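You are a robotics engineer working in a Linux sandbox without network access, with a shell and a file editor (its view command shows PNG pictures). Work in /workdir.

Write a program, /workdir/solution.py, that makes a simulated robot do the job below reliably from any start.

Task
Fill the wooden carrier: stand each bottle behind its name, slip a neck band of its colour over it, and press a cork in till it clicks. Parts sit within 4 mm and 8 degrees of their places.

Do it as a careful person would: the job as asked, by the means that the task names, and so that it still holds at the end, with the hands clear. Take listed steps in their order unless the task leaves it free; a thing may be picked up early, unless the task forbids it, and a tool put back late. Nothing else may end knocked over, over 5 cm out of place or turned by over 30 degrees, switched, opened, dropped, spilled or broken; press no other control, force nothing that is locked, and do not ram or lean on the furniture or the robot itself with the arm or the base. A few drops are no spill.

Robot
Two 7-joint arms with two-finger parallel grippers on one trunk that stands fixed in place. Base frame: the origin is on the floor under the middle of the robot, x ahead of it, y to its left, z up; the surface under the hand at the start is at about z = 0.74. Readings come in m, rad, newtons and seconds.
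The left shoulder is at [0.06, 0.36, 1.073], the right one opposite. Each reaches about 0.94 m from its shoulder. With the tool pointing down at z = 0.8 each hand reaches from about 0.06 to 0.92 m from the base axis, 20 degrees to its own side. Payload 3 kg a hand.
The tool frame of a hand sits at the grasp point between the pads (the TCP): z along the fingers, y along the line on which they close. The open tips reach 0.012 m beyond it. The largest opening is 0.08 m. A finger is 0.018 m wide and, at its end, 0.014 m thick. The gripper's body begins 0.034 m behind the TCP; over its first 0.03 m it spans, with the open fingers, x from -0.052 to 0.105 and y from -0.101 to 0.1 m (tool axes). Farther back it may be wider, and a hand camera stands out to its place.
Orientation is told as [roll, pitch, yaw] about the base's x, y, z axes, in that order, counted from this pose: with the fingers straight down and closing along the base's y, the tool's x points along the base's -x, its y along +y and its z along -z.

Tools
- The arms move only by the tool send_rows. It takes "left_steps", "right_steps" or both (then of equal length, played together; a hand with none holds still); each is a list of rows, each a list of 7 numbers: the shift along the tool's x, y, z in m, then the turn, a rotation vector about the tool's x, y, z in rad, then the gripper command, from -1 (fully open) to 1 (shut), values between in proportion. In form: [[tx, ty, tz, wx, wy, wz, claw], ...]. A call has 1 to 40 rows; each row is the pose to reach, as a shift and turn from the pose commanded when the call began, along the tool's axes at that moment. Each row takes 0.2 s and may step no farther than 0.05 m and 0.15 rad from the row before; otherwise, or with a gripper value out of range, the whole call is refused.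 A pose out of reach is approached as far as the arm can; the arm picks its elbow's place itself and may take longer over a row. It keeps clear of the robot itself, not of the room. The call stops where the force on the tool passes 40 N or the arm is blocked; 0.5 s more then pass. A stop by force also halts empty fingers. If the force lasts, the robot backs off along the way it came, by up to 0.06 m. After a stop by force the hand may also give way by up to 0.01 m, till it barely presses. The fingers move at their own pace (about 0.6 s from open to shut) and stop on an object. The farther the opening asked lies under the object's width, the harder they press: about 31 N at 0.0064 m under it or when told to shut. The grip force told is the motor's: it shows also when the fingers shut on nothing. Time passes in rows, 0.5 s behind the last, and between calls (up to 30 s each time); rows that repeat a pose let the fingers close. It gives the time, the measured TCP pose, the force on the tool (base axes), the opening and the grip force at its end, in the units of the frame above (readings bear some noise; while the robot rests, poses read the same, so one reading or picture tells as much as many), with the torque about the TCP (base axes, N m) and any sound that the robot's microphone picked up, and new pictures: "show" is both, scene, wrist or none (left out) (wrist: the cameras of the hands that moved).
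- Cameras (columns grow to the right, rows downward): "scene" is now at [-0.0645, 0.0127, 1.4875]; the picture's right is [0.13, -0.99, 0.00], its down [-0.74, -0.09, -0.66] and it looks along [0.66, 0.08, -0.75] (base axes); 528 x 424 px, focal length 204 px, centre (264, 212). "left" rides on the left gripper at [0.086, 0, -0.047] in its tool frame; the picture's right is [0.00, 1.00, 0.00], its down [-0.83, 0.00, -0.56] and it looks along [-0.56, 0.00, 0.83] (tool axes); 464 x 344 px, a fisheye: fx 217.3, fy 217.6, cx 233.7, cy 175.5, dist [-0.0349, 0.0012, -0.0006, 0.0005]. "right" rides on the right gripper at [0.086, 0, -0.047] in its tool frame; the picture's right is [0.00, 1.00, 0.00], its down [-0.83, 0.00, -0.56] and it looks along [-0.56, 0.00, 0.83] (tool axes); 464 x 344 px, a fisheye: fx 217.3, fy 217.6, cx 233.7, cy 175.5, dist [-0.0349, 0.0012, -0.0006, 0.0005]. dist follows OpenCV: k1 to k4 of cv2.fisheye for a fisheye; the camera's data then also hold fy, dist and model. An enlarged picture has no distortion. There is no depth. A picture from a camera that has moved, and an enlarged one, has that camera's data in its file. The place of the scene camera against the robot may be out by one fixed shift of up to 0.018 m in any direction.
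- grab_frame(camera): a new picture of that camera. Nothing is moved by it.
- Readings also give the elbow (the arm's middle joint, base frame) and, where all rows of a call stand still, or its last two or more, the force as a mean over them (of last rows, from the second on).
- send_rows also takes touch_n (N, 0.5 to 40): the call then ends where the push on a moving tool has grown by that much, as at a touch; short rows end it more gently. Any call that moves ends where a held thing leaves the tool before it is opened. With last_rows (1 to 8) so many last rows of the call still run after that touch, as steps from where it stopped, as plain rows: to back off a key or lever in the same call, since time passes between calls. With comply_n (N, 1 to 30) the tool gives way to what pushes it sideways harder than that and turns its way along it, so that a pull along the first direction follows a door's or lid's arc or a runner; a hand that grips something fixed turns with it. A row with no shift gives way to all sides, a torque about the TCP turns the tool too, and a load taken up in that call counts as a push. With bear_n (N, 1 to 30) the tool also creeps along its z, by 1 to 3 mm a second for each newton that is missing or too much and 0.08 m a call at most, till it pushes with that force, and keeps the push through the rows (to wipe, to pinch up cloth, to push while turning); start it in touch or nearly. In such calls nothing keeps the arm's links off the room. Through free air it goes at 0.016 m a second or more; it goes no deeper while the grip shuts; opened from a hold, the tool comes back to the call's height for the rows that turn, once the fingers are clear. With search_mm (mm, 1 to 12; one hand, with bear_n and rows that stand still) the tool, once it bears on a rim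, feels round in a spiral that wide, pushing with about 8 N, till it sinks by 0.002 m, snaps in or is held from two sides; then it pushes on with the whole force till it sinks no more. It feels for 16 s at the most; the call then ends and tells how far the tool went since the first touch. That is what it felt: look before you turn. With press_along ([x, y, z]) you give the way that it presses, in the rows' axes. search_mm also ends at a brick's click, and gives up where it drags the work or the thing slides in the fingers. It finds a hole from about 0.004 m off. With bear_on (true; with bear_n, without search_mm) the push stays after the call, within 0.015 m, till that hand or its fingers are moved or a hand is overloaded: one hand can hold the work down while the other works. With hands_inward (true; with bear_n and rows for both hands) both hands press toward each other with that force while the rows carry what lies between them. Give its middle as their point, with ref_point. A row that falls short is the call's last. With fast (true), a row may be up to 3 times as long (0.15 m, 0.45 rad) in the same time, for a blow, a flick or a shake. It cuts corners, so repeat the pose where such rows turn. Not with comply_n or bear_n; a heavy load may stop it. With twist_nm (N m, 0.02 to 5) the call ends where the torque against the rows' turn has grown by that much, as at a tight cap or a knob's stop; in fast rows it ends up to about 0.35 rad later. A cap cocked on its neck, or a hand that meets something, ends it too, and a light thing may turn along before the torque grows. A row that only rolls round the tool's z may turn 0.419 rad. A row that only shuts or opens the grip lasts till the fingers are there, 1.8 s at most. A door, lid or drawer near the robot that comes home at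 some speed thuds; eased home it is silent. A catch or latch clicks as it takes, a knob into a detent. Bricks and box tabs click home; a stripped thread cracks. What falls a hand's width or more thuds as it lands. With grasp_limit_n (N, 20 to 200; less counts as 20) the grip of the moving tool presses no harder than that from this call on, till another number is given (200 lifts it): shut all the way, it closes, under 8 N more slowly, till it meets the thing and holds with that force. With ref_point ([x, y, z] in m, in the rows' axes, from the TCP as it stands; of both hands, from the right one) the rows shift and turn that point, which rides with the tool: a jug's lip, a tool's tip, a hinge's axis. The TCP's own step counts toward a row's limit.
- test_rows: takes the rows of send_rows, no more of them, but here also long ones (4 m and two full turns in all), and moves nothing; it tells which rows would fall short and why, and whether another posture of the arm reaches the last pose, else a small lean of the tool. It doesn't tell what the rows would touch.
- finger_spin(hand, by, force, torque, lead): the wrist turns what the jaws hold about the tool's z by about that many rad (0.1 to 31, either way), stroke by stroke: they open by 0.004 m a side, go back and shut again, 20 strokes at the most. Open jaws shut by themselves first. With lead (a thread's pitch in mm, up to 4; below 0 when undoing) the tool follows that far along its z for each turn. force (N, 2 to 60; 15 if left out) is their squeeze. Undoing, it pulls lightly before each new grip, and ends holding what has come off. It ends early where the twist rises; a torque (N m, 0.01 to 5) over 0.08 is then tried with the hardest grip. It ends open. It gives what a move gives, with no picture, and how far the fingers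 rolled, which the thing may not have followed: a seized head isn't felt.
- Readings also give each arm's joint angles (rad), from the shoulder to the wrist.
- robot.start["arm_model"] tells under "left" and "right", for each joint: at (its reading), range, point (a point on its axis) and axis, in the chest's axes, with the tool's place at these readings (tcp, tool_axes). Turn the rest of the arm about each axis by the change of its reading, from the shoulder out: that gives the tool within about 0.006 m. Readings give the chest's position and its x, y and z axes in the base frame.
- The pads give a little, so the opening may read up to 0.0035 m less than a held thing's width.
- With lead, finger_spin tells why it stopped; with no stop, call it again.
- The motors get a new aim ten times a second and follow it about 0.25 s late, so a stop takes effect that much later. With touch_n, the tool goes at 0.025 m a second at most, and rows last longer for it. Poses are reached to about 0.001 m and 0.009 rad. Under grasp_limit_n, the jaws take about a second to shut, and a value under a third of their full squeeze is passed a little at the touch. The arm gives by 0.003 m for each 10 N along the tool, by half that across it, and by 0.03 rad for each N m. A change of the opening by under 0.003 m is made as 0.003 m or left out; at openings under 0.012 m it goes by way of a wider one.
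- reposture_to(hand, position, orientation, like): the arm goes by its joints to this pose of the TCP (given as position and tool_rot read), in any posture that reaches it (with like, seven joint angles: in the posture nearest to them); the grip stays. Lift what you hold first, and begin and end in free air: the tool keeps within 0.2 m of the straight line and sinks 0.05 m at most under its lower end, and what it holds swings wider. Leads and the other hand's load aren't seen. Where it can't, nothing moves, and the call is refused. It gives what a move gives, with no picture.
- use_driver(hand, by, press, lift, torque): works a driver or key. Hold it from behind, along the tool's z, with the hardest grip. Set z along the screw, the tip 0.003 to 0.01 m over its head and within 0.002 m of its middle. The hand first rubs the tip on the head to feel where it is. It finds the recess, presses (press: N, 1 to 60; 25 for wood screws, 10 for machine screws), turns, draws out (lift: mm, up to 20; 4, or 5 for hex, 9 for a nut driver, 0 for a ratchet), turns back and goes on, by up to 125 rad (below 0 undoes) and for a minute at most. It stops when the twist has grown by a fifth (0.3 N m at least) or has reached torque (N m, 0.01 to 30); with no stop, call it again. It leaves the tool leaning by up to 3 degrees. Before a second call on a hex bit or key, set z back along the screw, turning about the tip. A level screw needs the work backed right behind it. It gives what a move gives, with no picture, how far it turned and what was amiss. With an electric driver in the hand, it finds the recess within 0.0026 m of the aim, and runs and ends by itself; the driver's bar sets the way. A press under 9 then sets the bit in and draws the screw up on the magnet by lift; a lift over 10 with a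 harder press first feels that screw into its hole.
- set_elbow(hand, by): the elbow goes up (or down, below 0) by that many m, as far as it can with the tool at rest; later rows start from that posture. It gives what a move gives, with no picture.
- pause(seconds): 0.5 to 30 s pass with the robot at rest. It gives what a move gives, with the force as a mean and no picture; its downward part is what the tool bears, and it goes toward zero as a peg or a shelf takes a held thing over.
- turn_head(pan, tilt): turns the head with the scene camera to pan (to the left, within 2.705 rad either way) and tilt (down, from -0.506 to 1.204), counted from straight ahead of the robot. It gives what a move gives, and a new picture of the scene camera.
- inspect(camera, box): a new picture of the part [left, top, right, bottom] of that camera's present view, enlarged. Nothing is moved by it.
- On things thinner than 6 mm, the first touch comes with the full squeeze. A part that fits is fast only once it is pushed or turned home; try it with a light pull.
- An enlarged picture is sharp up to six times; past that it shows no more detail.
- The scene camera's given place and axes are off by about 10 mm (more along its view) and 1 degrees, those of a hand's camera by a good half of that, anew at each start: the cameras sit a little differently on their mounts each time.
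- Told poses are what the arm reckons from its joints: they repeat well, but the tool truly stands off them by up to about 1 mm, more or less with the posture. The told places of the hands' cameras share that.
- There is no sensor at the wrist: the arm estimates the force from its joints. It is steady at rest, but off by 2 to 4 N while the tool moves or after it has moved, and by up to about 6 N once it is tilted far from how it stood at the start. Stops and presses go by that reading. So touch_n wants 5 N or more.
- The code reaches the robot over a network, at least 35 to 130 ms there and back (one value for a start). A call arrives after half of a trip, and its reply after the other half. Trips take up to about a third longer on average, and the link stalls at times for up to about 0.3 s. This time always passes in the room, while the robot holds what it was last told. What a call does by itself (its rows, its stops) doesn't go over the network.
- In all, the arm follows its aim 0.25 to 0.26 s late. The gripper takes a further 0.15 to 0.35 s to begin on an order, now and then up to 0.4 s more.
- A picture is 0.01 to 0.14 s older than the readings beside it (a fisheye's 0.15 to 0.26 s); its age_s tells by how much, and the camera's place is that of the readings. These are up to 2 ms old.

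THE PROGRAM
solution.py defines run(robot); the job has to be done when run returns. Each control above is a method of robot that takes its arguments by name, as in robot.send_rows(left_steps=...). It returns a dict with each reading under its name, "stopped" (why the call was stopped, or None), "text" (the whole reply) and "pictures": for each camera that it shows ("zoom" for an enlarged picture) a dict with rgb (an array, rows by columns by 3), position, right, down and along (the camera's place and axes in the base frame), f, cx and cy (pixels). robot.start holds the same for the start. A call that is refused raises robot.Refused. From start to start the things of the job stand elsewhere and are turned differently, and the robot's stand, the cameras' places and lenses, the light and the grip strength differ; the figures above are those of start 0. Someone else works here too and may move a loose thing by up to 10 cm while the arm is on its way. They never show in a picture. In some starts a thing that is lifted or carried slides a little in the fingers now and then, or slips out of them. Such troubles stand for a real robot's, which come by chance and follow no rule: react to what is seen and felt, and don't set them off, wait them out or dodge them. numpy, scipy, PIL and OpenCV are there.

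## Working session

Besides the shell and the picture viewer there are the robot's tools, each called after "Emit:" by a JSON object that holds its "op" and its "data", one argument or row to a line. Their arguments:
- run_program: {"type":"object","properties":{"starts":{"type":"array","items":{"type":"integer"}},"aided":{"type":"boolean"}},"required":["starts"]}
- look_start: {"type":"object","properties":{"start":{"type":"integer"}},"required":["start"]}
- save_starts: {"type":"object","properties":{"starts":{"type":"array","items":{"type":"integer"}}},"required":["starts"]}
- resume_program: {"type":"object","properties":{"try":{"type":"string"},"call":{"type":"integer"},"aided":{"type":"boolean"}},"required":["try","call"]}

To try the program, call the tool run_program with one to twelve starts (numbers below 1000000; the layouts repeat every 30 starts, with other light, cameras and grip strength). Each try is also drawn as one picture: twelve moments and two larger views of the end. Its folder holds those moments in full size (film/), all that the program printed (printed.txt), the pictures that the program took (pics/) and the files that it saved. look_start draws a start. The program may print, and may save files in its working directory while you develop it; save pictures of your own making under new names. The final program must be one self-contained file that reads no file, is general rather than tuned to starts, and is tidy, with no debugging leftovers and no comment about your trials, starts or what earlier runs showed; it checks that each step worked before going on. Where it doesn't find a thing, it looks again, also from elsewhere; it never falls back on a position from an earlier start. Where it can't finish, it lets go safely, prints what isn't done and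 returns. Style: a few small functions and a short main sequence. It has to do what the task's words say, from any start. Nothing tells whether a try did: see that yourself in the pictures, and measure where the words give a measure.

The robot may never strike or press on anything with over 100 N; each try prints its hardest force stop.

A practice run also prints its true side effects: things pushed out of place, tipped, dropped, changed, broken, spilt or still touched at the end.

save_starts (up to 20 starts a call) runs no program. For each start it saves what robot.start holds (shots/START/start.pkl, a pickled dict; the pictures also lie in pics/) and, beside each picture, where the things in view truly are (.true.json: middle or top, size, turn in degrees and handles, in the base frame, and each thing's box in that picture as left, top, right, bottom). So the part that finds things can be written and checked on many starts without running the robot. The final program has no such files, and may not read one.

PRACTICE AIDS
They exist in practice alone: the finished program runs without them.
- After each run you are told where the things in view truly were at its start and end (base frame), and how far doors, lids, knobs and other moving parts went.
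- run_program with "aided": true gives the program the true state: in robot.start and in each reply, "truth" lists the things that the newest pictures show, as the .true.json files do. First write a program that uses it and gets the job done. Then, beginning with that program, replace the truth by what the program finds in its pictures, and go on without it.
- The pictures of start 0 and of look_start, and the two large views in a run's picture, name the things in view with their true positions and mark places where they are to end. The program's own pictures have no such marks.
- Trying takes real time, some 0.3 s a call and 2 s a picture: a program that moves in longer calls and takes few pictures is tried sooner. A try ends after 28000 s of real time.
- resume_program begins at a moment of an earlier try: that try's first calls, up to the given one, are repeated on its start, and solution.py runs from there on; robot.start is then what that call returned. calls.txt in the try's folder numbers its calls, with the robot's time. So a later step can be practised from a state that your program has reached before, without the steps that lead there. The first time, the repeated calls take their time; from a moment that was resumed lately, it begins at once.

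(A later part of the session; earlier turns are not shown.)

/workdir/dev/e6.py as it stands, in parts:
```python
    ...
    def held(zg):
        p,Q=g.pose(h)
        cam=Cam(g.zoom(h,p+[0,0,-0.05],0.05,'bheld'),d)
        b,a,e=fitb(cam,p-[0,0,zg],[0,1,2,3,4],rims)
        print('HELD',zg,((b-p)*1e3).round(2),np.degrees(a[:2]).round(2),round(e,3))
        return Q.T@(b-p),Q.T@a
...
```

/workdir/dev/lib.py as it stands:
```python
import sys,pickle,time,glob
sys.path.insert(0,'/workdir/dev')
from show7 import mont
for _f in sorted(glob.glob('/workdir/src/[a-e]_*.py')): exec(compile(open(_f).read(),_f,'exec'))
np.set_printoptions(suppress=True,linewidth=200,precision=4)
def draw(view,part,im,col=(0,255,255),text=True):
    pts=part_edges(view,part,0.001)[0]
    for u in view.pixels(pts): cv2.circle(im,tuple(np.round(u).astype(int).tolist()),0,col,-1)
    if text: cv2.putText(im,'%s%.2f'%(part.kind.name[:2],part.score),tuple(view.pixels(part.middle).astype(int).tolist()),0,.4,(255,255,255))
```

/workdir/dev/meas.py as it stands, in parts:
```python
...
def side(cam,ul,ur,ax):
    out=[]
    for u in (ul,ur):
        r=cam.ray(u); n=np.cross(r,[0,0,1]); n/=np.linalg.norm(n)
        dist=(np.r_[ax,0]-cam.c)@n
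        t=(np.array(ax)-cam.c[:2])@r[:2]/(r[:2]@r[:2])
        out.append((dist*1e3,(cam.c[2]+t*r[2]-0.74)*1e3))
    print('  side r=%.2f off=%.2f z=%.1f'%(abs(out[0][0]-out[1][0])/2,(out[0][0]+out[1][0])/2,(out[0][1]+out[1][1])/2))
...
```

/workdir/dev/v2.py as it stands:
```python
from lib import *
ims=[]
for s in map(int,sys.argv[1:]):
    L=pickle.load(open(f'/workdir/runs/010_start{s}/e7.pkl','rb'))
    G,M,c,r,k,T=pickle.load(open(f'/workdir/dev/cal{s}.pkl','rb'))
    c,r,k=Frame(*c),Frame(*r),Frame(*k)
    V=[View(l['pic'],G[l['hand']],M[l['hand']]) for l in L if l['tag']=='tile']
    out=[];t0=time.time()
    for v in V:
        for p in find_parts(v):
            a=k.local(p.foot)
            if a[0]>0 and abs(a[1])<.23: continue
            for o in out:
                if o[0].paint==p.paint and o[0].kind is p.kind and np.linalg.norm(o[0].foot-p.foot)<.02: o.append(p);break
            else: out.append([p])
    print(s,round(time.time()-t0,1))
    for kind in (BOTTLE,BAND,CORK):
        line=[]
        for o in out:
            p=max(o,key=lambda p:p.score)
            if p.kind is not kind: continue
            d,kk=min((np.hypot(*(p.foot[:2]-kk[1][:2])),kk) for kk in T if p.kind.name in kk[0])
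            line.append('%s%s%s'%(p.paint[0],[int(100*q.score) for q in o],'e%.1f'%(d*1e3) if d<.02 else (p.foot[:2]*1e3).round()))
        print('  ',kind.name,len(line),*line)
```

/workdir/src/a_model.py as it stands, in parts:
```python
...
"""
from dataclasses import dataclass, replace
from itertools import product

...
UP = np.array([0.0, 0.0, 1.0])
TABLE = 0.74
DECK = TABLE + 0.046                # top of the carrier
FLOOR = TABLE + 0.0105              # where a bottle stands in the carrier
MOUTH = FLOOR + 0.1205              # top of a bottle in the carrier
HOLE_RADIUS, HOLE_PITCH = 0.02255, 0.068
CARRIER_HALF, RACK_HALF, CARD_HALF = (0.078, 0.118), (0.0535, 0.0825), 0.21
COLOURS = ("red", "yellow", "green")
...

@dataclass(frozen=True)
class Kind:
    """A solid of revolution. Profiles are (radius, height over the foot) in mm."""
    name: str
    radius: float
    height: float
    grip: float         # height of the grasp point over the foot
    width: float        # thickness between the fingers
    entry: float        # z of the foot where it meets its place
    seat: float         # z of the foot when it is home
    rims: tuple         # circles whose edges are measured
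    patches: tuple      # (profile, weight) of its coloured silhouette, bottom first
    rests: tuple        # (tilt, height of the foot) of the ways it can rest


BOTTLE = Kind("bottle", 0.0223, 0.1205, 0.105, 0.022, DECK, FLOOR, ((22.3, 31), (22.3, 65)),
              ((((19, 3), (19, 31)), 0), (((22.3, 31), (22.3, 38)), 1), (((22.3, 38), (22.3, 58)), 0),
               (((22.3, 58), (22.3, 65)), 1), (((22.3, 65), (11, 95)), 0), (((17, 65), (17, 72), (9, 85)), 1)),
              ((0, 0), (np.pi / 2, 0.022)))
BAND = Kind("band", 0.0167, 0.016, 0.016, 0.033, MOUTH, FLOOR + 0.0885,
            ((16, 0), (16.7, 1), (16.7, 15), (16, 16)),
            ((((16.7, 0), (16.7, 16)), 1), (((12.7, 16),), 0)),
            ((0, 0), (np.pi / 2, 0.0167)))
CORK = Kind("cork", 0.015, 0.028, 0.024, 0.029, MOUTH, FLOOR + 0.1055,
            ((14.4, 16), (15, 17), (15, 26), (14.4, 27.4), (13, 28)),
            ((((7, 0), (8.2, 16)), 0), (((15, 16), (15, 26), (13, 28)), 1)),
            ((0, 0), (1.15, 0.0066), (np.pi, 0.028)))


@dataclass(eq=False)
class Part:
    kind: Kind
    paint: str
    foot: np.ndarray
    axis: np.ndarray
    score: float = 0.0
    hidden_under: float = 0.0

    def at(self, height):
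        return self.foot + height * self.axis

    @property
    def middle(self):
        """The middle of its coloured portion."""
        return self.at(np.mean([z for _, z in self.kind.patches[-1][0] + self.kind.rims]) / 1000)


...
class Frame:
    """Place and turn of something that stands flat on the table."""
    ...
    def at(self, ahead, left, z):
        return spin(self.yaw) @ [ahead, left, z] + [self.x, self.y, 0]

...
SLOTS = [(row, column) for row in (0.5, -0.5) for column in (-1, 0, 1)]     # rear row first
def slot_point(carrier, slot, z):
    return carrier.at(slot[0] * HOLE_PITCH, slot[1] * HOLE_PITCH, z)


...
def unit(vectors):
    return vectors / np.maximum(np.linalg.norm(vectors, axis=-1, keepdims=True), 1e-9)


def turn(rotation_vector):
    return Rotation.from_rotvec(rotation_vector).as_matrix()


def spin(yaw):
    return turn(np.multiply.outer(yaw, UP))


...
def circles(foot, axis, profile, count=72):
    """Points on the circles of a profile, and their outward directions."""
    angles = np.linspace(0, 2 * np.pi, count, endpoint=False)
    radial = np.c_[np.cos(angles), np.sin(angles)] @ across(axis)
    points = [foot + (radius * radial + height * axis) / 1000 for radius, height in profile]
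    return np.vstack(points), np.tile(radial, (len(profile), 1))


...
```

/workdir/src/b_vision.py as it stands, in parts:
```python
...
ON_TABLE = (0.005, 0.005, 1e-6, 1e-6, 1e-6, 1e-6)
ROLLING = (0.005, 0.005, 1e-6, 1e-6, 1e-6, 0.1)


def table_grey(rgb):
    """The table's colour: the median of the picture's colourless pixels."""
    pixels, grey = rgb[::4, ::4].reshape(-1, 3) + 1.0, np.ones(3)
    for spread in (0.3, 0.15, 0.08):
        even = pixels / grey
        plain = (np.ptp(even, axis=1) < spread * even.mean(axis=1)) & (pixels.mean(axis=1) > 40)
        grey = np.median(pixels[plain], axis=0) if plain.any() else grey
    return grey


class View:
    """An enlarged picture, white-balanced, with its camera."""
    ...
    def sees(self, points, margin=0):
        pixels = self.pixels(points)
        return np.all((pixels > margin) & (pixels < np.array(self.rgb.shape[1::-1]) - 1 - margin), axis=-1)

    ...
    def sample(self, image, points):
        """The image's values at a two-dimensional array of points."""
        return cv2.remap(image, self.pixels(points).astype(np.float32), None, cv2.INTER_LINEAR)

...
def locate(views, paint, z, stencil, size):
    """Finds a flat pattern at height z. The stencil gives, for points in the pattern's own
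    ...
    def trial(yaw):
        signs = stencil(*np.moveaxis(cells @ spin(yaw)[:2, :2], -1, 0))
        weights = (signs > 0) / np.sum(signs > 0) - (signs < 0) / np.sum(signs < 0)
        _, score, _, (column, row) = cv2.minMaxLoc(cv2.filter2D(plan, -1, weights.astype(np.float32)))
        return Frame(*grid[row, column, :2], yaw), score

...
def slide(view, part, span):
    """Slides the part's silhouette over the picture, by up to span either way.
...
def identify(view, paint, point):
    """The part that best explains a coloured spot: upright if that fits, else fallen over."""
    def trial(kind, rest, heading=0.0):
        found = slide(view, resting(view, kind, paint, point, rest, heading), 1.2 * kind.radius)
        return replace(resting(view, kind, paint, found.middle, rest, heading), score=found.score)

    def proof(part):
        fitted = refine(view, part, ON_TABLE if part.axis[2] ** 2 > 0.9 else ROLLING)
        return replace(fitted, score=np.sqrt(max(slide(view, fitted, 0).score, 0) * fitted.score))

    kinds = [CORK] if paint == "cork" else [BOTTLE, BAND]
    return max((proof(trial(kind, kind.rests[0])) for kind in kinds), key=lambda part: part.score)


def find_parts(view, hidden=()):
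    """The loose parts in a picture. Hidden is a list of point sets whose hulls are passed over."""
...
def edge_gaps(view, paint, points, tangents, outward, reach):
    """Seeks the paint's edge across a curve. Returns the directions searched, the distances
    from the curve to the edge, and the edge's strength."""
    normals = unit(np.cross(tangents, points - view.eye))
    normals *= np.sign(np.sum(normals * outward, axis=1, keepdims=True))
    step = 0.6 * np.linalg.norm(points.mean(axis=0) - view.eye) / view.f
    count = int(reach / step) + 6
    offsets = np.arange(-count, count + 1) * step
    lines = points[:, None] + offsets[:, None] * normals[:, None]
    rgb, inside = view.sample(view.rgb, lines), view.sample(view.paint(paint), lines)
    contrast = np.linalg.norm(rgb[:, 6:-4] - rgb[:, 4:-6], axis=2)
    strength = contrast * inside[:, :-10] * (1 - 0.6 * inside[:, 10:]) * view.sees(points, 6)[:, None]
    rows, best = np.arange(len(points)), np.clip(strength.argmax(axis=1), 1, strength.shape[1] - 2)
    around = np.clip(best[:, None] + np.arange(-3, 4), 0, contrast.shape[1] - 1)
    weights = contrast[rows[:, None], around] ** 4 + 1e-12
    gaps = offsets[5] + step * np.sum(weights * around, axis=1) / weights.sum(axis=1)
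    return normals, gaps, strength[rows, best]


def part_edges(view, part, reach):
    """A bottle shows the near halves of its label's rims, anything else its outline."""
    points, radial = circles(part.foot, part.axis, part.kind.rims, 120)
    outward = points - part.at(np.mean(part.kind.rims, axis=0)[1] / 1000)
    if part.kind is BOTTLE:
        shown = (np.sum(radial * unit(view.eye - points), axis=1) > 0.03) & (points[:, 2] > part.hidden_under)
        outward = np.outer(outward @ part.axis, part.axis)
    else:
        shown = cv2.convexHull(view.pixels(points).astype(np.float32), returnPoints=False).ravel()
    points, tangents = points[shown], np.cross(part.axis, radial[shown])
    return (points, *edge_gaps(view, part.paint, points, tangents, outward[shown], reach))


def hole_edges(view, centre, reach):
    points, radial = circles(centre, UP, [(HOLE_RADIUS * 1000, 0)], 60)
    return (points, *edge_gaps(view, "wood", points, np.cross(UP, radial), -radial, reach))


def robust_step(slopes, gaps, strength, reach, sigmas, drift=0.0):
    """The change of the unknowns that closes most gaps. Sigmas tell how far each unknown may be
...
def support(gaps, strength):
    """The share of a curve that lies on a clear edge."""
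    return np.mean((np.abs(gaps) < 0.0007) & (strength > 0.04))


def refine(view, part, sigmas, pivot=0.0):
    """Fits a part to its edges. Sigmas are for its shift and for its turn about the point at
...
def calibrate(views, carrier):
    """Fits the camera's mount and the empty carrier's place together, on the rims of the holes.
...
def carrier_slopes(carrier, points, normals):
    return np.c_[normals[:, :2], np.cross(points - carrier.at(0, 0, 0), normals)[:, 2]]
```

```bash
cd /workdir/src; cat > c_arm.py <<'E'
# ---------------------------------------------------------------- moving

DOWN = np.diag([-1.0, 1.0, -1.0])                   # the tool pointing down
CAMERA = np.array([0.086, 0, -0.047])               # in the tool's axes
CAMERA_AXES = np.array([[0, 1, 0], [-0.827, 0, -0.562], [-0.562, 0, 0.827]])
FULL_OPENING = 0.08
REACH = 0.705                                       # from shoulder to wrist
CLEAR = MOUTH + 0.035                               # what travels stays above this


class Setback(Exception):
    """A step did not work; the part is tried again from a fresh look."""


def attitude(yaw, tilt):
    """The tool turned by yaw, its fingers leaning that way by tilt."""
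    return spin(yaw) @ turn([0, -tilt, 0]) @ DOWN


class Arm:
    """One arm with its gripper and camera. A pose is (position, rotation matrix)."""

    def __init__(self, robot, side):
        self.robot, self.side, self.sign = robot, side, 1 if side == "left" else -1
        self.reading, self.opening = robot.start, FULL_OPENING
        self.shoulder = np.array(robot.start["chest position"]) + [0.06, 0.36 * self.sign, 0]
        self.mount, self.grey = np.zeros(6), None

    @property
    def pose(self):
        rotation = Rotation.from_euler("xyz", self.reading[self.side + "_tool_rot"]).as_matrix()
        return np.array(self.reading[self.side + "_position"]), rotation @ DOWN

    @property
    def width(self):
        return self.reading[self.side + "_width"]

    def bearing(self, position):
        return np.arctan2(position[..., 1] - self.shoulder[1], position[..., 0] - self.shoulder[0])

    def twist(self, position, rotation):
        """The tool's yaw against the arm's bearing, counted as the last joint allows it."""
        middle = -0.78 * self.sign
        yaw = np.arctan2(-rotation[..., 0, 1], rotation[..., 1, 1])
        return (yaw - self.bearing(position) - middle + np.pi) % (2 * np.pi) - np.pi + middle

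    def wrist(self, position, rotation):
        """The vector from the shoulder to the wrist."""
        along = rotation[..., 2]
        flange = position - 0.207 * along - self.shoulder
        return flange - 0.088 * unit(flange - along * np.sum(flange * along, axis=-1, keepdims=True))

    def reachable(self, position, rotation):
        """The pose, drawn in level toward the shoulder as far as the arm's length asks."""
        for _ in range(3):
            wrist = self.wrist(position, rotation)
            position = position - max(np.linalg.norm(wrist) - REACH, 0) * unit(wrist * [1, 1, 0])
        return position, rotation

    def line(self, start, goal, step):
        """Poses from start to goal that never twist the last joint through its stop."""
        yaws = [self.twist(*pose) + self.bearing(pose[0]) for pose in (start, goal)]
        first, last = spin(-yaws[0]) @ start[1], spin(-yaws[1]) @ goal[1]
        lean, swing = Rotation.from_matrix(first.T @ last).as_rotvec(), yaws[1] - yaws[0]
        count = int(max(np.linalg.norm(goal[0] - start[0]) / step, (abs(swing) + np.linalg.norm(lean)) / 0.13)) + 1
        return [self.reachable(start[0] + share * (goal[0] - start[0]),
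                               spin(yaws[0] + share * swing) @ first @ turn(share * lean))
                for share in np.arange(1, count + 1) / count]

    def send(self, rows, **options):
        claw = 1 - 2 * self.opening / FULL_OPENING
        rows = [[*map(float, row), float(claw)] for row in rows]
        self.reading = self.robot.send_rows(**{self.side + "_steps": rows}, **options)

    def move(self, *goals, step=0.04, settle=0, touch=None):
        """Goes through the goals. With touch it ends at a push of so many newtons and tells
        whether it did; without, any stop is a setback."""
        poses = [self.pose]
        for goal in goals:
            poses += self.line(poses[-1], goal, step)
            poses += poses[-1:] * (settle if goal is goals[-1] else 1)
        for first in range(1, len(poses), 40):
            position, rotation = self.pose
            self.send([np.r_[(place - position) @ rotation, Rotation.from_matrix(rotation.T @ turned).as_rotvec()]
                       for place, turned in poses[first:first + 40]], **({"touch_n": touch} if touch else {}))
            if self.reading["stopped"] and touch:
                return True
            if self.reading["stopped"] or np.linalg.norm(self.pose[0] - poses[:first + 40][-1][0]) > 0.006:
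                raise Setback(f"the {self.side} arm was stopped on its way")
        return False

    def travel(self, goal, hanging=0.02, settle=3):
        """Goes up, across and down, so that what hangs so far under the hand clears everything."""
        position, rotation = self.pose
        height = CLEAR + max(hanging, 0.1 * max(-rotation[2, 0], -goal[1][2, 0]))
        above = [(np.r_[place[:2], max(place[2], height)], turned) for place, turned in (self.pose, goal)]
        self.move(*above, goal, settle=settle)

    def rise(self, z, settle=0):
        position, rotation = self.pose
        self.move((np.r_[position[:2], max(z, position[2])], rotation), settle=settle)

    def set_fingers(self, opening):
        self.opening = opening
        self.send([np.zeros(6)])

    def park(self):
        self.travel((np.array([0.38, 0.47 * self.sign, 1.12]), attitude(0, 0)), settle=0)

    def vantage(self, point, distance, twist=0.0, tilt=0.0):
        """The pose from which the camera has the point in the middle of its picture."""
        rotation = attitude(self.bearing(point) + twist, tilt)
        return point - rotation @ (CAMERA + distance * CAMERA_AXES[2]), rotation

    def look(self, point, radius):
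        """An enlarged picture of what lies within the radius of the point."""
        position, rotation = self.pose
        local = CAMERA_AXES @ ((point - position) @ rotation - CAMERA)
        distance = np.linalg.norm(local)
        half, size = min(217 * np.arctan(radius / distance), 171), np.array([464, 344])
        middle = np.clip(size / 2 + 217 * np.arccos(local[2] / distance) * unit(local[:2]), half, size - half)
        reply = self.robot.inspect(camera=self.side, box=[*map(float, middle - half), *map(float, middle + half)])
        picture = reply["pictures"]["zoom"]
        if self.grey is None:
            self.grey = table_grey(picture["rgb"])
        return View(picture, self.grey, self.mount)

    def visit(self, point, distance, radius, twist=0.0, tilt=0.0):
        self.travel(self.vantage(point, distance, twist, tilt))
        return self.look(point, radius)


E
cat > d_plan.py <<'E'
# ---------------------------------------------------------------- planning

YAWS = np.radians(np.arange(0, 360, 7.5))
TILTS = np.radians([0, 6, -6, 12, -12, 18, -18, 24, -24, 33, -33, 42, -42, 50, -50])


def in_tool(part, pose):
    return replace(part, foot=(part.foot - pose[0]) @ pose[1], axis=part.axis @ pose[1])


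def in_base(held, pose):
    return replace(held, foot=pose[0] + pose[1] @ held.foot, axis=pose[1] @ held.axis)


def upright(held, rotation):
    """The tool's rotation, changed as little as will stand the held part up."""
    return Rotation.align_vectors([UP], [rotation @ held.axis])[0].as_matrix() @ rotation


def hand_points(opening):
    """Points on the underside of the hand: fingers, body, camera and its line of sight."""
    fingers = [(x, side * (opening / 2 + out), z) for x in (-0.0105, 0.0105) for side in (-1, 1)
               for out, z in ((0, 0.012), (0.014, 0.012), (0.021, -0.008), (0.026, -0.026))]
    body = product(np.linspace(-0.052, 0.035, 5), np.linspace(-0.101, 0.101, 11), [-0.034])
    back = product((-0.052, 0.035), np.linspace(-0.101, 0.101, 7), (-0.07, -0.11))
    camera = product((0.055, 0.075, 0.09, 0.105), (-0.016, 0.016), (-0.034, -0.075))
    return np.array([*fingers, *body, *back, *camera, 0.4 * CAMERA, 0.6 * CAMERA])


def block(frame, ahead, left, half, top, lean=0.0):
    """An obstacle is (x, y, yaw, half depth, half width, radius, top, lean of its faces)."""
    return *frame.at(ahead, left, 0)[:2], frame.yaw, *half, 0, top, lean


def columns(part):
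    """The obstacles that a part makes."""
    slope = np.hypot(*part.axis[:2])
    return [(*part.at(height / 1000)[:2], 0, 0, 0, radius / 1000, part.at(height / 1000)[2] + slope * radius / 1000, 0)
            for radius, height in part.kind.body]


def clearance(points, obstacles):
    """The distance of each point from the nearest obstacle."""
    least = np.full(points.shape[:-1], 1.0)
    low, high = points.reshape(-1, 3).min(axis=0) - 0.1, points.reshape(-1, 3).max(axis=0) + 0.1
    for x, y, yaw, depth, width, radius, top, lean in obstacles:
        if depth or low[0] < x < high[0] and low[1] < y < high[1]:
            ahead, left, z = np.moveaxis(Frame(x, y, yaw).local(points), -1, 0)
            beside = np.hypot(np.maximum(np.abs(ahead - lean * (z - TABLE)) - depth, 0),
                              np.maximum(np.abs(left) - width, 0))
            least = np.minimum(least, np.hypot(np.maximum(beside - radius, 0), np.maximum(z - top, 0)))
    return least


def easiest(arm, positions, rotations, opening, obstacles):
    """Of the given poses, the one with the best reach, twist and clearance: (cost, pose)."""
    twist, length = arm.twist(positions, rotations), np.linalg.norm(arm.wrist(positions, rotations), axis=-1)
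    able = (length < REACH) & (np.abs(twist + 0.78 * arm.sign) < 2.55)
    if not able.any():
        return np.inf, None
    positions, rotations = positions[able], rotations[able]
    points = positions[:, None] + hand_points(opening) @ rotations.transpose(0, 2, 1)
    room = np.minimum(clearance(points, obstacles).min(axis=1), points[..., 2].min(axis=1) - TABLE + 0.009)
    room = np.minimum(room, points[:, 16:, 2].min(axis=1) - TABLE)
    costs = (0.3 * np.abs(twist[able]) + 60 * np.maximum(length[able] - REACH + 0.015, 0)
             + 4 * np.maximum(1 - room / 0.016, 0) ** 2 + np.where(room < 0.002, np.inf, 0))
    best = np.argmin(costs)
    return costs[best], (positions[best], rotations[best])


def way_to_take(arm, part, tilt, obstacles):
    """The best grasp with this tilt of the tool. The fingers close level and across the part."""
    standing = part.axis[2] ** 2 > 0.9
    for yaws in [YAWS] if standing else np.arctan2(part.axis[1], part.axis[0]) + np.array([[0], [np.pi]]):
        point = part.at(part.kind.grip if standing else part.kind.side_grip)
        point[2] = max(point[2], TABLE + 0.002 + 0.012 * np.cos(tilt) + 0.0105 * abs(np.sin(tilt)))
        yield easiest(arm, np.tile(point, (len(yaws), 1)), attitude(yaws, tilt), part.kind.opening, obstacles)


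def way_to_put(arm, held, foot, obstacles):
    """The best pose that has the held part upright with its foot at that point."""
    rotations = spin(YAWS) @ upright(held, DOWN)
    return easiest(arm, foot - rotations @ held.foot, rotations, held.kind.opening, obstacles)


E
python3 - <<'E'
s=open('/workdir/src/a_model.py').read()
old=s[s.index('@dataclass(frozen=True)'):s.index('@dataclass(eq=False)')]
new='''@dataclass(frozen=True)
class Kind:
    """A solid of revolution. Profiles are lists of (radius, height over the foot) in mm."""
    name: str
    radius: float
    width: float        # thickness between the fingers
    grip: float         # height of the grasp point over the foot
    side_grip: float    # the same, when it lies on its side
    entry: float        # z of the foot where it meets its place
    seat: float         # z of the foot when it is home
    rests: tuple        # (tilt, height of the foot) of the ways it can rest on the table
    body: tuple         # profile that the hand keeps clear of
    rims: tuple         # profile whose edges are measured
    patches: tuple      # (profile, whether it shows the paint) of its silhouette, bottom first

    @property
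    def opening(self):
        return self.width + 0.016


BOTTLE = Kind("bottle", 0.0223, width=0.022, grip=0.105, side_grip=0.1, entry=DECK, seat=FLOOR,
              rests=((0, 0), (np.pi / 2, 0.022)),
              body=((22.3, 15), (22.3, 45), (22.3, 76), (16, 89), (12, 105), (12, 120.5)),
              rims=((22.3, 31), (22.3, 65)),
              patches=((((19, 3), (19, 31)), 0), (((22.3, 31), (22.3, 38)), 1), (((22.3, 38), (22.3, 58)), 0),
                       (((22.3, 58), (22.3, 65)), 1), (((22.3, 65), (11, 95)), 0),
                       (((17, 65), (17, 72), (9, 85)), 1)))
BAND = Kind("band", 0.0167, width=0.033, grip=0.016, side_grip=0.008, entry=MOUTH, seat=FLOOR + 0.0885,
            rests=((0, 0), (np.pi / 2, 0.0167)),
            body=((16.7, 0), (16.7, 16)),
            rims=((16, 0), (16.7, 1), (16.7, 15), (16, 16)),
            patches=((((16.7, 0), (16.7, 16)), 1), (((12.7, 16),), 0)))
CORK = Kind("cork", 0.015, width=0.029, grip=0.024, side_grip=0.022, entry=MOUTH, seat=FLOOR + 0.1055,
            rests=((0, 0), (1.15, 0.0066), (np.pi, 0.028)),
            body=((8, 0), (15, 16), (15, 28)),
            rims=((14.4, 16), (15, 17), (15, 26), (14.4, 27.4), (13, 28)),
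            patches=((((7, 0), (8.2, 16)), 0), (((15, 16), (15, 26), (13, 28)), 1)))


'''
s=s.replace(old,new).replace("    hidden_under: float = 0.0\n","")
open('/workdir/src/a_model.py','w').write(s)
s=open('/workdir/src/b_vision.py').read()
s=s.replace("""        shown = (np.sum(radial * unit(view.eye - points), axis=1) > 0.03) & (points[:, 2] > part.hidden_under)
""","""        facing = np.sum(radial * unit(view.eye - points), axis=1)
        shown = facing >= min(0.03, facing.max())
        if abs(part.foot[2] - FLOOR) < 0.002 and part.axis[2] > 0.99:
            shown &= points[:, 2] > DECK
""")
s=s.replace("np.linalg.norm(points.mean(axis=0) - view.eye) / view.f","np.linalg.norm(points.sum(axis=0) / max(len(points), 1) - view.eye) / view.f")
s=s.replace('''    return max((proof(trial(kind, kind.rests[0])) for kind in kinds), key=lambda part: part.score)
''','''    best = max((proof(trial(kind, kind.rests[0])) for kind in kinds), key=score_of)
    if best.score < 0.7:
        for kind in kinds:
            fallen = [trial(kind, rest, heading) for rest in kind.rests[1:] for heading in np.arange(0, 6.2, 0.39)]
            part = proof(max(fallen, key=score_of))
            best = part if part.score > max(best.score + 0.1, SURE) else best
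    return best
''')
s=s.replace('''def table_grey''','''SURE = 0.55                         # a part with a lower score is only a guess


def score_of(part):
    return part.score


def table_grey''',1).replace("ROLLING = (0.005, 0.005, 1e-6, 1e-6, 1e-6, 0.1)\n\n\n","ROLLING = (0.005, 0.005, 1e-6, 1e-6, 1e-6, 0.2)\n")
open('/workdir/src/b_vision.py','w').write(s)
E
cd /workdir/dev; python3 v2.py 5 8 11 14
```

```text
5 3.2
   bottle 7 g[71, 77]e1.9 r[45, 55]e2.1 y[57]e1.3 g[50, 79]e2.0 r[77]e1.9 y[57]e2.2 g[38][668. 264.]
   band 8 y[83, 83, 93, 95]e3.4 y[32][694. 151.] r[94, 94]e3.0 g[93, 92]e2.8 g[46][827. 170.] r[95, 87]e1.2 y[91, 91]e1.1 g[80, 90]e2.2
   cork 6 c[75, 85]e3.0 c[81, 77]e2.2 c[80][534.   0.] c[78, 96][ 534. -146.] c[86, 94, 94]e2.6 c[95, 89][ 584. -355.]
8 3.2
   bottle 6 r[44, 69]e2.2 r[48]e11.3 y[66]e1.5 y[77]e2.2 g[41, 78]e1.8 g[78]e3.0
   band 6 g[82, 92]e1.9 r[95, 84]e2.6 r[96, 84, 85]e3.6 y[91, 95]e0.9 g[80, 89]e1.1 y[94, 92]e0.3
   cork 6 c[82, 76]e3.1 c[80, 80][876. -42.] c[88, 75]e2.5 c[88, 86][526.  22.] c[81, 84, 78][ 844. -156.] c[82, 91, 94]e1.7
11 3.0
   bottle 6 g[70]e1.0 r[48, 79]e0.8 y[71]e1.0 g[39, 76]e0.6 r[74, 74]e0.9 y[80]e0.3
   band 8 y[34][715. 328.] g[83, 93]e0.5 g[33][621. 448.] r[94, 85]e0.7 r[94, 88]e0.5 y[94, 94]e0.4 y[83, 95, 95]e0.9 g[82, 83]e0.6
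   cork 6 c[86, 75]e1.4 c[83, 82, 70][833. -25.] c[95, 90, 81]e14.0 c[88, 81][ 559. -165.] c[79][392. -67.] c[82]e0.5
14 3.0
   bottle 5 y[59, 59, 70]e2.1 g[81, 75]e2.0 r[45, 77, 78]e2.3 y[67]e1.3 g[82]e2.1
   band 9 r[55][689. 487.] y[36][672. 372.] g[35, 31][611. 469.] g[82, 93, 60]e1.5 r[87, 83]e1.7 r[88, 94, 94, 75, 84]e1.1 y[95, 94]e1.4 g[87, 83]e1.1 y[89, 94, 95]e2.4
   cork 6 c[81, 76][781.  75.] c[84, 65]e2.0 c[81, 80]e0.5 c[76, 80][868. -41.] c[83, 74]e0.6 c[80][454.   4.]
```

```bash
cd /workdir; df -h . | tail -1; ls runs/010_start1/pics | head -8; cat runs/010_start1/pics/$(ls runs/010_start1/pics | grep zoom | grep json | grep -v true | head -1); du -sh runs/010_start1; cat runs/010_start1/calls.txt | head -6
cd src; cat > e_job.py <<'E'
# ---------------------------------------------------------------- the bench as it is known

OVERVIEWS = ((0.7, 0.1), (0.6, -0.1), (0.6, 0.3), (0.8, -0.2), (0.8, 0.3))
TILES = ((0.08, 0.03), (0.08, 0.26), (-0.2, 0.26), (-0.2, 0.03),                # from the carrier
         (0.08, -0.2), (0.05, -0.42), (-0.2, -0.42), (-0.2, -0.2))


class Bench:
    """The arms and all that has been seen."""

    def __init__(self, robot):
        self.arms, self.busy = [Arm(robot, "left"), Arm(robot, "right")], None
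        self.carrier = self.rack = self.card = None
        self.names = {}         # paint of each column's name plate
        self.loose = []         # parts on the table
        self.home = set()       # (kind, slot) of the parts that are in place

    def use(self, arm):
        """Gives this arm the bench to itself."""
        for other in self.arms:
            if other is not arm and self.busy in (None, other):
                other.park()
        self.busy = arm
        return arm

    def seated(self, kind, slot):
        paint = "cork" if kind is CORK else self.names[slot[1]]
        return Part(kind, paint, slot_point(self.carrier, slot, kind.seat), UP)

    def obstacles(self, without=None, home=None):
        """Everything in the hand's way, but for one part or what stands in one slot."""
        found = [block(self.carrier, 0, 0, CARRIER_HALF, DECK)]
        found += [block(self.carrier, 0, left, (CARRIER_HALF[0], 0.006), DECK + 0.009) for left in (-0.112, 0.112)]
        found += [block(self.rack, 0, 0, RACK_HALF, RACK_TOP)] if self.rack else []
        found += [block(self.card, 0.1, 0, (0.1, CARD_HALF), TABLE + 0.27, lean=0.57)] if self.card else []
        parts = [part for part in self.loose if part is not without]
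        parts += [self.seated(kind, slot) for kind, slot in home or self.home if slot != without]
        return found + [column for part in parts for column in columns(part)]

    def on_open_table(self, point):
        behind_card = self.card and np.all(np.abs(self.card.local(point) - [0.3, 0, 0])[:2] < (0.3, CARD_HALF + 0.03))
        return not behind_card and np.any(np.abs(self.carrier.local(point))[:2] > CARRIER_HALF)

    def note(self, view):
        """Adds the parts in a picture to the loose ones, and returns them."""
        stacks = [circles(slot_point(self.carrier, slot, FLOOR), UP, ((24, 36), (24, 80), (18, 136)))[0]
                  for kind, slot in self.home if kind is BOTTLE]
        seen = [part for part in find_parts(view, stacks) if self.on_open_table(part.middle)]
        self.loose = distinct(self.loose + seen)
        return seen

    def free_spot(self, near):
        """A place on the table, close to near, with room around it and in reach of both hands."""
        spots = np.array([(x, y, TABLE) for x in np.arange(0.36, 0.6, 0.01) for y in np.arange(-0.25, 0.26, 0.01)])
        room = np.minimum(clearance(spots, self.obstacles()), 0.09)
        return spots[np.argmax(room - 0.05 * np.linalg.norm(spots - near, axis=1))]


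def distinct(parts):
    """Of several sightings of one part, the best."""
    kept = []
    for part in sorted(parts, key=score_of, reverse=True):
        if not any(np.hypot(*(part.middle - other.middle)[:2]) < 0.7 * (part.kind.radius + other.kind.radius)
                   + 0.01 * (part.score < SURE) for other in kept):
            kept.append(part)
    return kept


def find_carrier(bench, arm):
    """Looks from above, at the carrier's last place first."""
    last = [(bench.carrier.x, bench.carrier.y)] if bench.carrier else []
    for x, y in last + list(OVERVIEWS):
        view = arm.visit(np.array([x, y, DECK]), 0.45, 0.27)
        carrier, score = locate([view], "wood", DECK, carrier_stencil, 0.16)
        if score > (0.3 if bench.home else 0.55):
            bench.carrier = carrier
            return
    raise Setback("the carrier is not to be seen")


def calibrate_camera(bench, arm):
    """Calibrates the arm's camera on three views of the carrier, and returns these."""
    for swing in (0.9, 0.7, 1.1):
        find_carrier(bench, arm)
        views = [arm.visit(bench.carrier.at(0, 0, DECK), 0.27, 0.125, twist, tilt)
                 for twist, tilt in ((swing, 0), (0, 0.3), (-swing, 0))]
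        mount, carrier, score = calibrate(views, bench.carrier)
        if score > 0.7:
            arm.mount, bench.carrier = mount, carrier
            return views
    raise Setback(f"the {arm.side} camera could not be calibrated")


def read_names(carrier, views):
    """The paint of each column: that of the frame around its name on the carrier's front."""
    def amount(column, paint):
        wall = np.array([[carrier.at(-0.075, column * HOLE_PITCH + left, z) for left in np.linspace(-0.03, 0.03, 40)]
                         for z in np.linspace(TABLE + 0.01, DECK - 0.003, 20)])
        return sum(view.sample(view.paint(paint), wall).mean() for view in views)

    amounts = {(column, paint): amount(column, paint) for column in (-1, 0, 1) for paint in COLOURS}
    order = max(permutations(COLOURS), key=lambda paints: sum(amounts[pair] for pair in zip((-1, 0, 1), paints)))
    return dict(zip((-1, 0, 1), order))


def tile_points(bench, spread=1.0):
    return [np.array([bench.carrier.x + x * spread, bench.carrier.y + y * spread, TABLE + 0.01]) for x, y in TILES]


def survey(bench):
    """Calibrates both cameras and finds the carrier, its names, the rack, the card and the parts."""
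    fronts, views = [], []
    for index, arm in enumerate(bench.arms):
        fronts += calibrate_camera(bench, bench.use(arm))
        views += [arm.visit(point, 0.45, 0.19) for point in tile_points(bench)[4 * index:4 * index + 4]]
    bench.names = read_names(bench.carrier, fronts)
    rack, score = locate(views, "rack", RACK_TOP, rack_stencil, 0.12)
    bench.rack = rack if score > 0.3 else None
    card, score = locate(views, "white", TABLE, card_stencil, 0.23)
    bench.card = card if score > 0.3 else None
    for view in views:
        bench.note(view)


def known(bench, like):
    """The loose parts that match the given one: those seen clearly, if there are any."""
    parts = [part for part in bench.loose if part.kind is like.kind and part.paint == like.paint]
    return [part for part in parts if part.score > SURE] or parts


def search(bench, like):
    """Looks the table over until such a part shows, each round from other sides and farther out."""
    for spread, twist in ((1.0, 0.5), (1.3, -0.5), (1.6, 0.0)):
        here = bench.busy.pose[0]
        for point in sorted(tile_points(bench, spread), key=lambda point: np.linalg.norm(point - here)):
            arm = min(bench.arms, key=lambda arm: np.linalg.norm(point - arm.shoulder) - 0.1 * (arm is bench.busy))
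            bench.note(bench.use(arm).visit(point, 0.45, 0.19, twist))
            if any(part.score > SURE for part in known(bench, like)):
                return


# ---------------------------------------------------------------- handling

@dataclass
class Plan:
    cost: float
    arm: Arm = None
    part: Part = None
    pose: tuple = None      # of the grasp
    direct: bool = False    # else the part is first stood on a free spot and taken anew


def best_plan(bench, parts, slot, home=None):
    """The easiest way to take one of the parts to the slot or, failing that, to a free spot."""
    best, at_slot = Plan(np.inf), bench.obstacles(without=slot)
    spot = bench.free_spot(parts[0].foot)
    for tilt, part, arm in product(TILTS, parts, bench.arms):
        base = 3 * abs(tilt) + 0.7 * (arm is not bench.busy)
        around = bench.obstacles(without=part, home=home)
        for cost, pose in way_to_take(arm, part, tilt, around) if base < best.cost else ():
            if base + cost < best.cost:
                held = in_tool(part, pose)
                options = [(5 + way_to_put(arm, held, spot, around)[0], False)]
                if slot and part.axis[2] > 0.9 and abs(tilt) < 0.45:
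                    options += [(way_to_put(arm, held, bench.seated(part.kind, slot).foot, at_slot)[0], True)]
                more, direct = min(options)
                if base + cost + more < best.cost:
                    best = Plan(base + cost + more, arm, part, pose, direct)
    return best


def confirm(bench, plan, slot):
    """Looks at the part and its surroundings, since they may have been moved, and plans anew."""
    arm, part = bench.use(plan.arm), plan.part
    arm.opening = part.kind.opening
    view = arm.visit(part.middle, 0.3, 0.14, arm.twist(*plan.pose), -0.08)
    bench.loose.remove(part)
    seen = [other for other in bench.note(view) if other.kind is part.kind and other.paint == part.paint
            and np.linalg.norm(other.middle - part.middle) < 0.02 and other in bench.loose]
    if not seen:
        raise Setback(f"the {part.kind.name} is not where it was")
    return feasible(best_plan(bench, seen, slot))


def feasible(plan):
    if plan.arm is None:
        raise Setback("no hand can get at the part")
    return plan


def take(bench, plan):
    """Grasps the part and returns it in the tool's axes."""
    arm, part, (position, rotation) = bench.use(plan.arm), plan.part, plan.pose
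    arm.opening = part.kind.opening
    arm.travel((position + 0.04 * UP, rotation))
    seen = identify(arm.look(part.middle, 2.5 * part.kind.radius), part.paint, part.middle)
    shift = (seen.middle - part.middle) * [1, 1, 0]
    if seen.kind is not part.kind or seen.score < 0.45 or np.linalg.norm(shift) > 0.008 or seen.axis @ part.axis < 0.9:
        raise Setback(f"the {part.kind.name} is not where it was")
    if arm.move((position + shift + 0.03 * UP, rotation), (position + shift, rotation), step=0.005, touch=7):
        raise Setback(f"the hand touched something on its way to the {part.kind.name}")
    bench.loose.remove(part)
    held = in_tool(seen, arm.pose)
    held.foot[1], held.axis[1] = 0, 0
    arm.set_fingers(0)
    arm.held = held
    check_grip(arm)
    return held


def check_grip(arm):
    if abs(arm.width - arm.held.kind.width) > 0.004:
        raise Setback(f"the {arm.held.kind.name} is not in the fingers")


def measure_held(arm):
    """Finds how the part sits in the fingers now."""
    check_grip(arm)
    held, pose = arm.held, arm.pose
    view = arm.look(in_base(held, pose).middle, 2.2 * held.kind.radius)
    view.eye, view.axes = (view.eye - pose[0]) @ pose[1], pose[1].T @ view.axes
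    fit = refine(view, held, IN_HAND, held.kind.grip)
    if fit.score < 0.7:
        fits = [fit]
        for angle in np.radians([0, 8, -8, 16, -16, 30, -30, 45, -45]):
            axis = turn([0, angle, 0]) @ held.axis
            guess = slide(view, replace(held, foot=held.at(held.kind.grip) - held.kind.grip * axis, axis=axis), 0.012)
            fits.append(refine(view, guess, SLIPPED, held.kind.grip))
        fit = max(fits, key=score_of)
    if fit.score > 0.4:
        arm.held = fit


def measure_slot(bench, arm, slot):
    """Finds the carrier anew by its holes and the bottles in them, and returns the slot's middle."""
    view = arm.look(slot_point(bench.carrier, slot, DECK + 0.015), 0.1)
    carrier, score = track_carrier(view, bench)
    if score < 0.3:
        find_carrier(bench, arm)
        raise Setback("the carrier is not where it was")
    bench.carrier = carrier
    bottle = bench.seated(BOTTLE, slot)
    if (BOTTLE, slot) in bench.home:
        fit = refine(view, bottle, IN_HOLE)
        bottle = fit if fit.score > 0.5 else bottle
    return bottle.foot


def track_carrier(view, bench):
    first = carrier = bench.carrier
    for reach in (0.005, 0.003, 0.0015, 0.001):
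        found = []
        for slot in SLOTS:
            if (BOTTLE, slot) in bench.home:
                found.append(part_edges(view, replace(bench.seated(BOTTLE, slot), foot=slot_point(carrier, slot, FLOOR)), reach))
            else:
                found.append(hole_edges(view, slot_point(carrier, slot, DECK), reach))
        points, normals, gaps, strength = map(np.concatenate, zip(*found))
        slopes, drift = carrier_slopes(carrier, points, normals), np.subtract(astuple(carrier), astuple(first))
        change = robust_step(slopes, gaps, strength, reach, (0.003, 0.003, 0.01), drift)
        carrier = Frame(*change + astuple(carrier))
    shown = view.sees(points, 6)
    return carrier, support((gaps - slopes @ change)[shown], strength[shown])


def holding_at(arm, point, z, rotation=None):
    """The pose that has the held part upright, its foot over the point at height z."""
    rotation = upright(arm.held, arm.pose[1] if rotation is None else rotation)
    return np.r_[point[:2], z] - rotation @ arm.held.foot, rotation


def carry(arm, foot, z, obstacles):
    """Brings the held part to height z over the place where its foot is to be."""
    cost, pose = way_to_put(arm, arm.held, foot, obstacles)
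    if cost == np.inf:
        raise Setback(f"there is no room to put the {arm.held.kind.name} down as it is held")
    arm.travel(holding_at(arm, foot, z, pose[1]), hanging=np.linalg.norm(arm.held.foot) + 0.005)


def lower(arm, point, start, end, force=7):
    """Lowers the held part's foot between two heights until it touches; returns where it got."""
    arm.move(holding_at(arm, point, start), holding_at(arm, point, end), step=0.005, touch=force)
    check_grip(arm)
    return in_base(arm.held, arm.pose).foot[2]


def let_go(arm):
    arm.set_fingers(arm.held.kind.opening)
    arm.held = None
    arm.rise(arm.pose[0][2] + 0.04, settle=3)


def set_down(bench, arm):
    """Stands the held part on a free spot of the table."""
    spot = bench.free_spot(arm.pose[0])
    carry(arm, spot, TABLE + 0.04, bench.obstacles())
    measure_held(arm)
    lower(arm, spot, TABLE + 0.03, TABLE - 0.006)
    bench.loose.append(replace(arm.held, foot=spot, axis=UP, score=0.6))
    let_go(arm)


def line_up(bench, arm, slot):
    """Measures the held part and its slot until the one hangs straight over the other."""
    hover = arm.held.kind.entry + 0.018
    for _ in range(3):
        target = measure_slot(bench, arm, slot)
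        measure_held(arm)
        part = in_base(arm.held, arm.pose)
        if np.hypot(*(part.foot - target)[:2]) < 0.002 and np.hypot(*part.axis[:2]) < 0.035:
            break
        arm.move(holding_at(arm, target, hover), step=0.01, settle=3)
    return target


def insert(bench, arm, slot):
    """Brings the held part home. Where it catches on the rim, it is lifted and aimed again."""
    kind = arm.held.kind
    carry(arm, bench.seated(kind, slot).foot, kind.entry + 0.018, bench.obstacles(without=slot))
    for nudge in ((0, 0), (0, 0), (1.5, 0), (-1.5, 0), (0, 1.5), (0, -1.5)):
        target = line_up(bench, arm, slot) + arm.pose[1] @ [*nudge, 0] / 1000
        if lower(arm, target, kind.entry + 0.005, kind.seat - 0.003) < kind.entry - 0.008:
            break
        arm.move(holding_at(arm, target, kind.entry + 0.018), step=0.01, settle=3)
    else:
        raise Setback(f"the {kind.name} does not go into its place")
    clicked = kind is not CORK or press(arm, (20, 24))
    let_go(arm)
    bench.home.add((kind, slot))
    if not clicked:
        press_again(arm, target)
    if not is_home(bench, arm, kind, slot):
        print("NOT VERIFIED", kind.name, slot)


def press(arm, forces):
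    """Pushes straight down with each force in turn until a click is heard."""
    for force in forces:
        if "snap" in str(arm.reading.get("heard")):
            break
        position, rotation = arm.pose
        arm.move((position - 0.012 * UP, rotation), step=0.002, touch=force)
    return "snap" in str(arm.reading.get("heard"))


def press_again(arm, target):
    """Presses on the cork's head with the shut fingertips."""
    arm.set_fingers(0)
    rotation = arm.pose[1]
    top = np.r_[target[:2], CORK.seat + 0.028] - 0.012 * rotation[:, 2]
    arm.move((top + 0.012 * UP, rotation), (top - 0.003 * UP, rotation), step=0.005, touch=7)
    clicked = press(arm, (25, 32))
    arm.rise(arm.pose[0][2] + 0.03)
    arm.set_fingers(CORK.opening)
    return clicked


def is_home(bench, arm, kind, slot):
    part = bench.seated(kind, slot)
    fit = refine(arm.look(part.middle, 0.045), part, IN_HOLE)
    return fit.score > 0.5


def recover(bench):
    """After a setback: puts down what is held, and gets the hand clear."""
    arm = bench.busy
    if arm.held and abs(arm.width - arm.held.kind.width) < 0.004:
        set_down(bench, arm)
    else:
        arm.held, arm.opening = None, max(arm.opening, BAND.opening)
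        arm.set_fingers(arm.opening)
    arm.rise(CLEAR + 0.02)


def bring(bench, kind, slot):
    """Gets one part from the table to its place, with a fresh look after every setback."""
    like = bench.seated(kind, slot)
    for _ in range(8):
        try:
            if not known(bench, like):
                search(bench, like)
            if not known(bench, like):
                return
            plan = confirm(bench, feasible(best_plan(bench, known(bench, like), slot)), slot)
            take(bench, plan)
            if plan.direct:
                return insert(bench, plan.arm, slot)
            set_down(bench, plan.arm)
        except Setback as setback:
            print(f"{kind.name}: {setback}")
            recover(bench)


def clear_cramped_corks(bench):
    """Moves to a free spot each cork that the hand could not get at once the bottles are in."""
    full = set(product((BOTTLE, BAND, CORK), SLOTS))
    for cork in [part for part in bench.loose if part.kind is CORK and part.score > SURE]:
        if best_plan(bench, [cork], None, full).cost > best_plan(bench, [cork], None).cost + 1.5:
            try:
                take(bench, confirm(bench, feasible(best_plan(bench, [cork], None)), None))
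                set_down(bench, bench.busy)
            except Setback as setback:
                print(f"cork: {setback}")
                recover(bench)


def run(robot):
    bench = Bench(robot)
    survey(bench)
    clear_cramped_corks(bench)
    for kind, slot in product((BOTTLE, BAND, CORK), SLOTS):
        if kind is BOTTLE or (BOTTLE, slot) in bench.home:
            bring(bench, kind, slot)
    bench.busy.park()
    print("home", len(bench.home))
E
python3 - <<'E'
s=open('/workdir/src/a_model.py').read()
s=s.replace("from dataclasses import dataclass, replace\nfrom itertools import product","from dataclasses import astuple, dataclass, replace\nfrom itertools import permutations, product")
s=s.replace("HOLE_RADIUS, HOLE_PITCH","RACK_TOP = TABLE + 0.021\nHOLE_RADIUS, HOLE_PITCH")
open('/workdir/src/a_model.py','w').write(s)
s=open('/workdir/src/b_vision.py').read()
s=s.replace("SURE = 0.55","""IN_HOLE = (0.001, 0.001, 1e-6, 1e-6, 1e-6, 1e-6)
IN_HAND = (0.001, 0.0005, 0.001, 0.01, 0.03, 1e-6)
SLIPPED = (0.005, 0.0005, 0.005, 0.02, 0.15, 1e-6)
SURE = 0.55""")
open('/workdir/src/b_vision.py','w').write(s)
s=open('/workdir/src/c_arm.py').read()
s=s.replace("        self.mount, self.grey = np.zeros(6), None\n","        self.mount, self.grey = np.zeros(6), None\n        self.held = None        # the part in the fingers, in the tool's axes\n")
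open('/workdir/src/c_arm.py','w').write(s)
E
cat > /workdir/dev/hook.py <<'E'


# ======== dev hook
import pickle as _pk, sys as _sys, time as _time, traceback as _tb
_F=open('log.txt','w'); _LOOKS=[]; _T=[0.0]; _B=[None]; _N=[0]
def _log(*a): print('%6.1f'%_T[0],*a,file=_F,flush=True)
def _mm(v): return np.round(np.asarray(v,float)*1e3,1).tolist()
def _pp(p): return 'None' if p is None else '%s/%s foot%s ax%s s%.2f'%(p.kind.name,p.paint,_mm(p.foot),np.round(np.degrees(p.axis[:2]),1).tolist()+[round(float(p.axis[2]),1)],p.score)
def _ser(p): return None if p is None else (p.kind.name,p.paint,p.foot.copy(),p.axis.copy(),p.score)
def _state():
    b=_B[0]; f=lambda x:x and astuple(x)
    return dict(carrier=f(b.carrier),rack=f(b.rack),card=f(b.card),names=dict(b.names),loose=[_ser(p) for p in b.loose],home=[(k.name,s) for k,s in b.home])
def _wrap(owner,name,after=None,before=None):
    fn=owner[name] if isinstance(owner,dict) else getattr(owner,name)
    def w(*a,**k):
        if before: before(*a,**k)
        r=fn(*a,**k)
        if after: after(r,*a,**k)
        return r
    owner.__setitem__(name,w) if isinstance(owner,dict) else setattr(owner,name,w)
def _who():
    return [f.name for f in _tb.extract_stack() if f.name not in('w','<lambda>','_who','<listcomp>') and not f.name.startswith('_')][::-1]
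def _sent(r,arm,rows,**k):
    d=arm.reading; _T[0]=d['time_s']; _N[0]+=1; p,R=arm.pose
    extra=[l[:110] for l in d['text'].split('\n') if not l.startswith(('left_','right_','chest','head ','time','stops so','truth','stopped in row')) and l.strip()]
    st=d['stopped'] or ''
    _log(' #%d'%_N[0],arm.side[0],[w for w in _who() if w not in('move','send','travel')][0],len(rows),_mm(p),'tw%.0f tl%.0f'%(np.degrees(arm.twist(p,R)),np.degrees(np.arcsin(-R[2,0]))),'F',d[arm.side+'_ft_force'],'w',arm.width,'TOUCH' if 'as much as was asked' in st else st[:150],*extra)
def _looked(v,arm,point,radius):
    _N[0]+=1
    _LOOKS.append(dict(n=_N[0],who=_who()[:3],side=arm.side,pic={k:x for k,x in v.picture.items() if k!='rgb'},png=cv2.imencode('.png',v.picture['rgb'])[1],grey=arm.grey,mount=arm.mount.copy(),pose=arm.pose,point=point,held=_ser(arm.held),state=_state()))
    _log(' #%d'%_N[0],'look',len(_LOOKS)-1,_who()[:2])
_G=globals()
_wrap(Arm,'send',_sent); _wrap(Arm,'look',_looked)
_wrap(Bench,'__init__',lambda r,b,robot:_B.__setitem__(0,b))
_wrap(_G,'calibrate',lambda r,*a:_log('calib',_mm(r[0]),_mm(astuple(r[1])),round(r[2],2)))
_wrap(_G,'locate',lambda r,*a:_log('locate',a[1],_mm(astuple(r[0])),round(r[1],2)))
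_wrap(_G,'survey',lambda r,b:(_log('names',b.names),[_log('  ',_pp(p)) for p in b.loose],_pk.dump(_state(),open('survey.pkl','wb'))))
_wrap(_G,'best_plan',lambda r,b,parts,slot,*a:_log('plan',slot,'cost %.2f'%r.cost,r.arm and r.arm.side,_pp(r.part),r.arm and 'tw%.0f tl%.0f'%(np.degrees(r.arm.twist(*r.pose)),np.degrees(np.arcsin(-r.pose[1][2,0]))),r.direct))
_wrap(_G,'identify',lambda r,*a:'take' in _who()[:1] and _log('seen',_pp(r)))
_wrap(_G,'refine',lambda r,v,p,*a:_who()[0] in('measure_held','measure_slot','is_home') and _log('refine',_who()[0],_pp(r),'d',_mm(r.foot-p.foot)))
_wrap(_G,'track_carrier',lambda r,v,b:_log('track',_mm(np.subtract(astuple(r[0]),astuple(b.carrier))),round(r[1],2)))
_wrap(_G,'lower',lambda r,arm,pt,*a,**k:_log('LOWERED',arm.held.kind.name,'over seat',_mm(r-arm.held.kind.seat),'off',_mm((in_base(arm.held,arm.pose).foot-pt)[:2])))
_wrap(_G,'bring',before=lambda b,k,s:_log('=== BRING',k.name,s))
_wrap(Setback,'__init__',before=lambda s,*a:_log('SETBACK',*a))
_run=run
def run(robot):
    t0=_time.process_time()
    try: _run(robot)
    except BaseException:
        _log(_tb.format_exc()); raise
    finally:
        _pk.dump(_LOOKS,open('looks.pkl','wb')); _log('END cpu',round(_time.process_time()-t0,1))
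E
cat > /workdir/dev/build.sh <<'E'
#!/bin/bash
cd /workdir; cat src/[a-e]_*.py > solution.py
[ "$1" = final ] || cat dev/hook.py >> solution.py
[ -n "$2" ] && cat $2 >> solution.py
python3 -m py_compile solution.py && wc -l solution.py
E
chmod +x /workdir/dev/build.sh
cat > /workdir/dev/only_survey.py <<'E'
def _run(robot):
    bench=Bench(robot); survey(bench)
E
/workdir/dev/build.sh dev dev/only_survey.py
```

```text
/dev/vda        252G  1.7G   80G   2% /
000_left.json
000_left.png
000_right.json
000_right.png
000_scene.json
000_scene.png
003_zoom.json
003_zoom.png
{"position": [0.4648, 0.195, 1.1523], "right": [0.3745, 0.9273, 0.0017], "down": [0.7634, -0.3093, 0.567], "along": [0.5263, -0.211, -0.8237], "f": 330.3, "cx": 233.4, "cy": 233.9, "age_s": 0.219}19M	runs/010_start1
1 2.2 s send_rows
2 4.0 s send_rows
3 4.1 s inspect
4 6.8 s send_rows
5 6.9 s inspect
6 9.8 s send_rows
1098 solution.py
```

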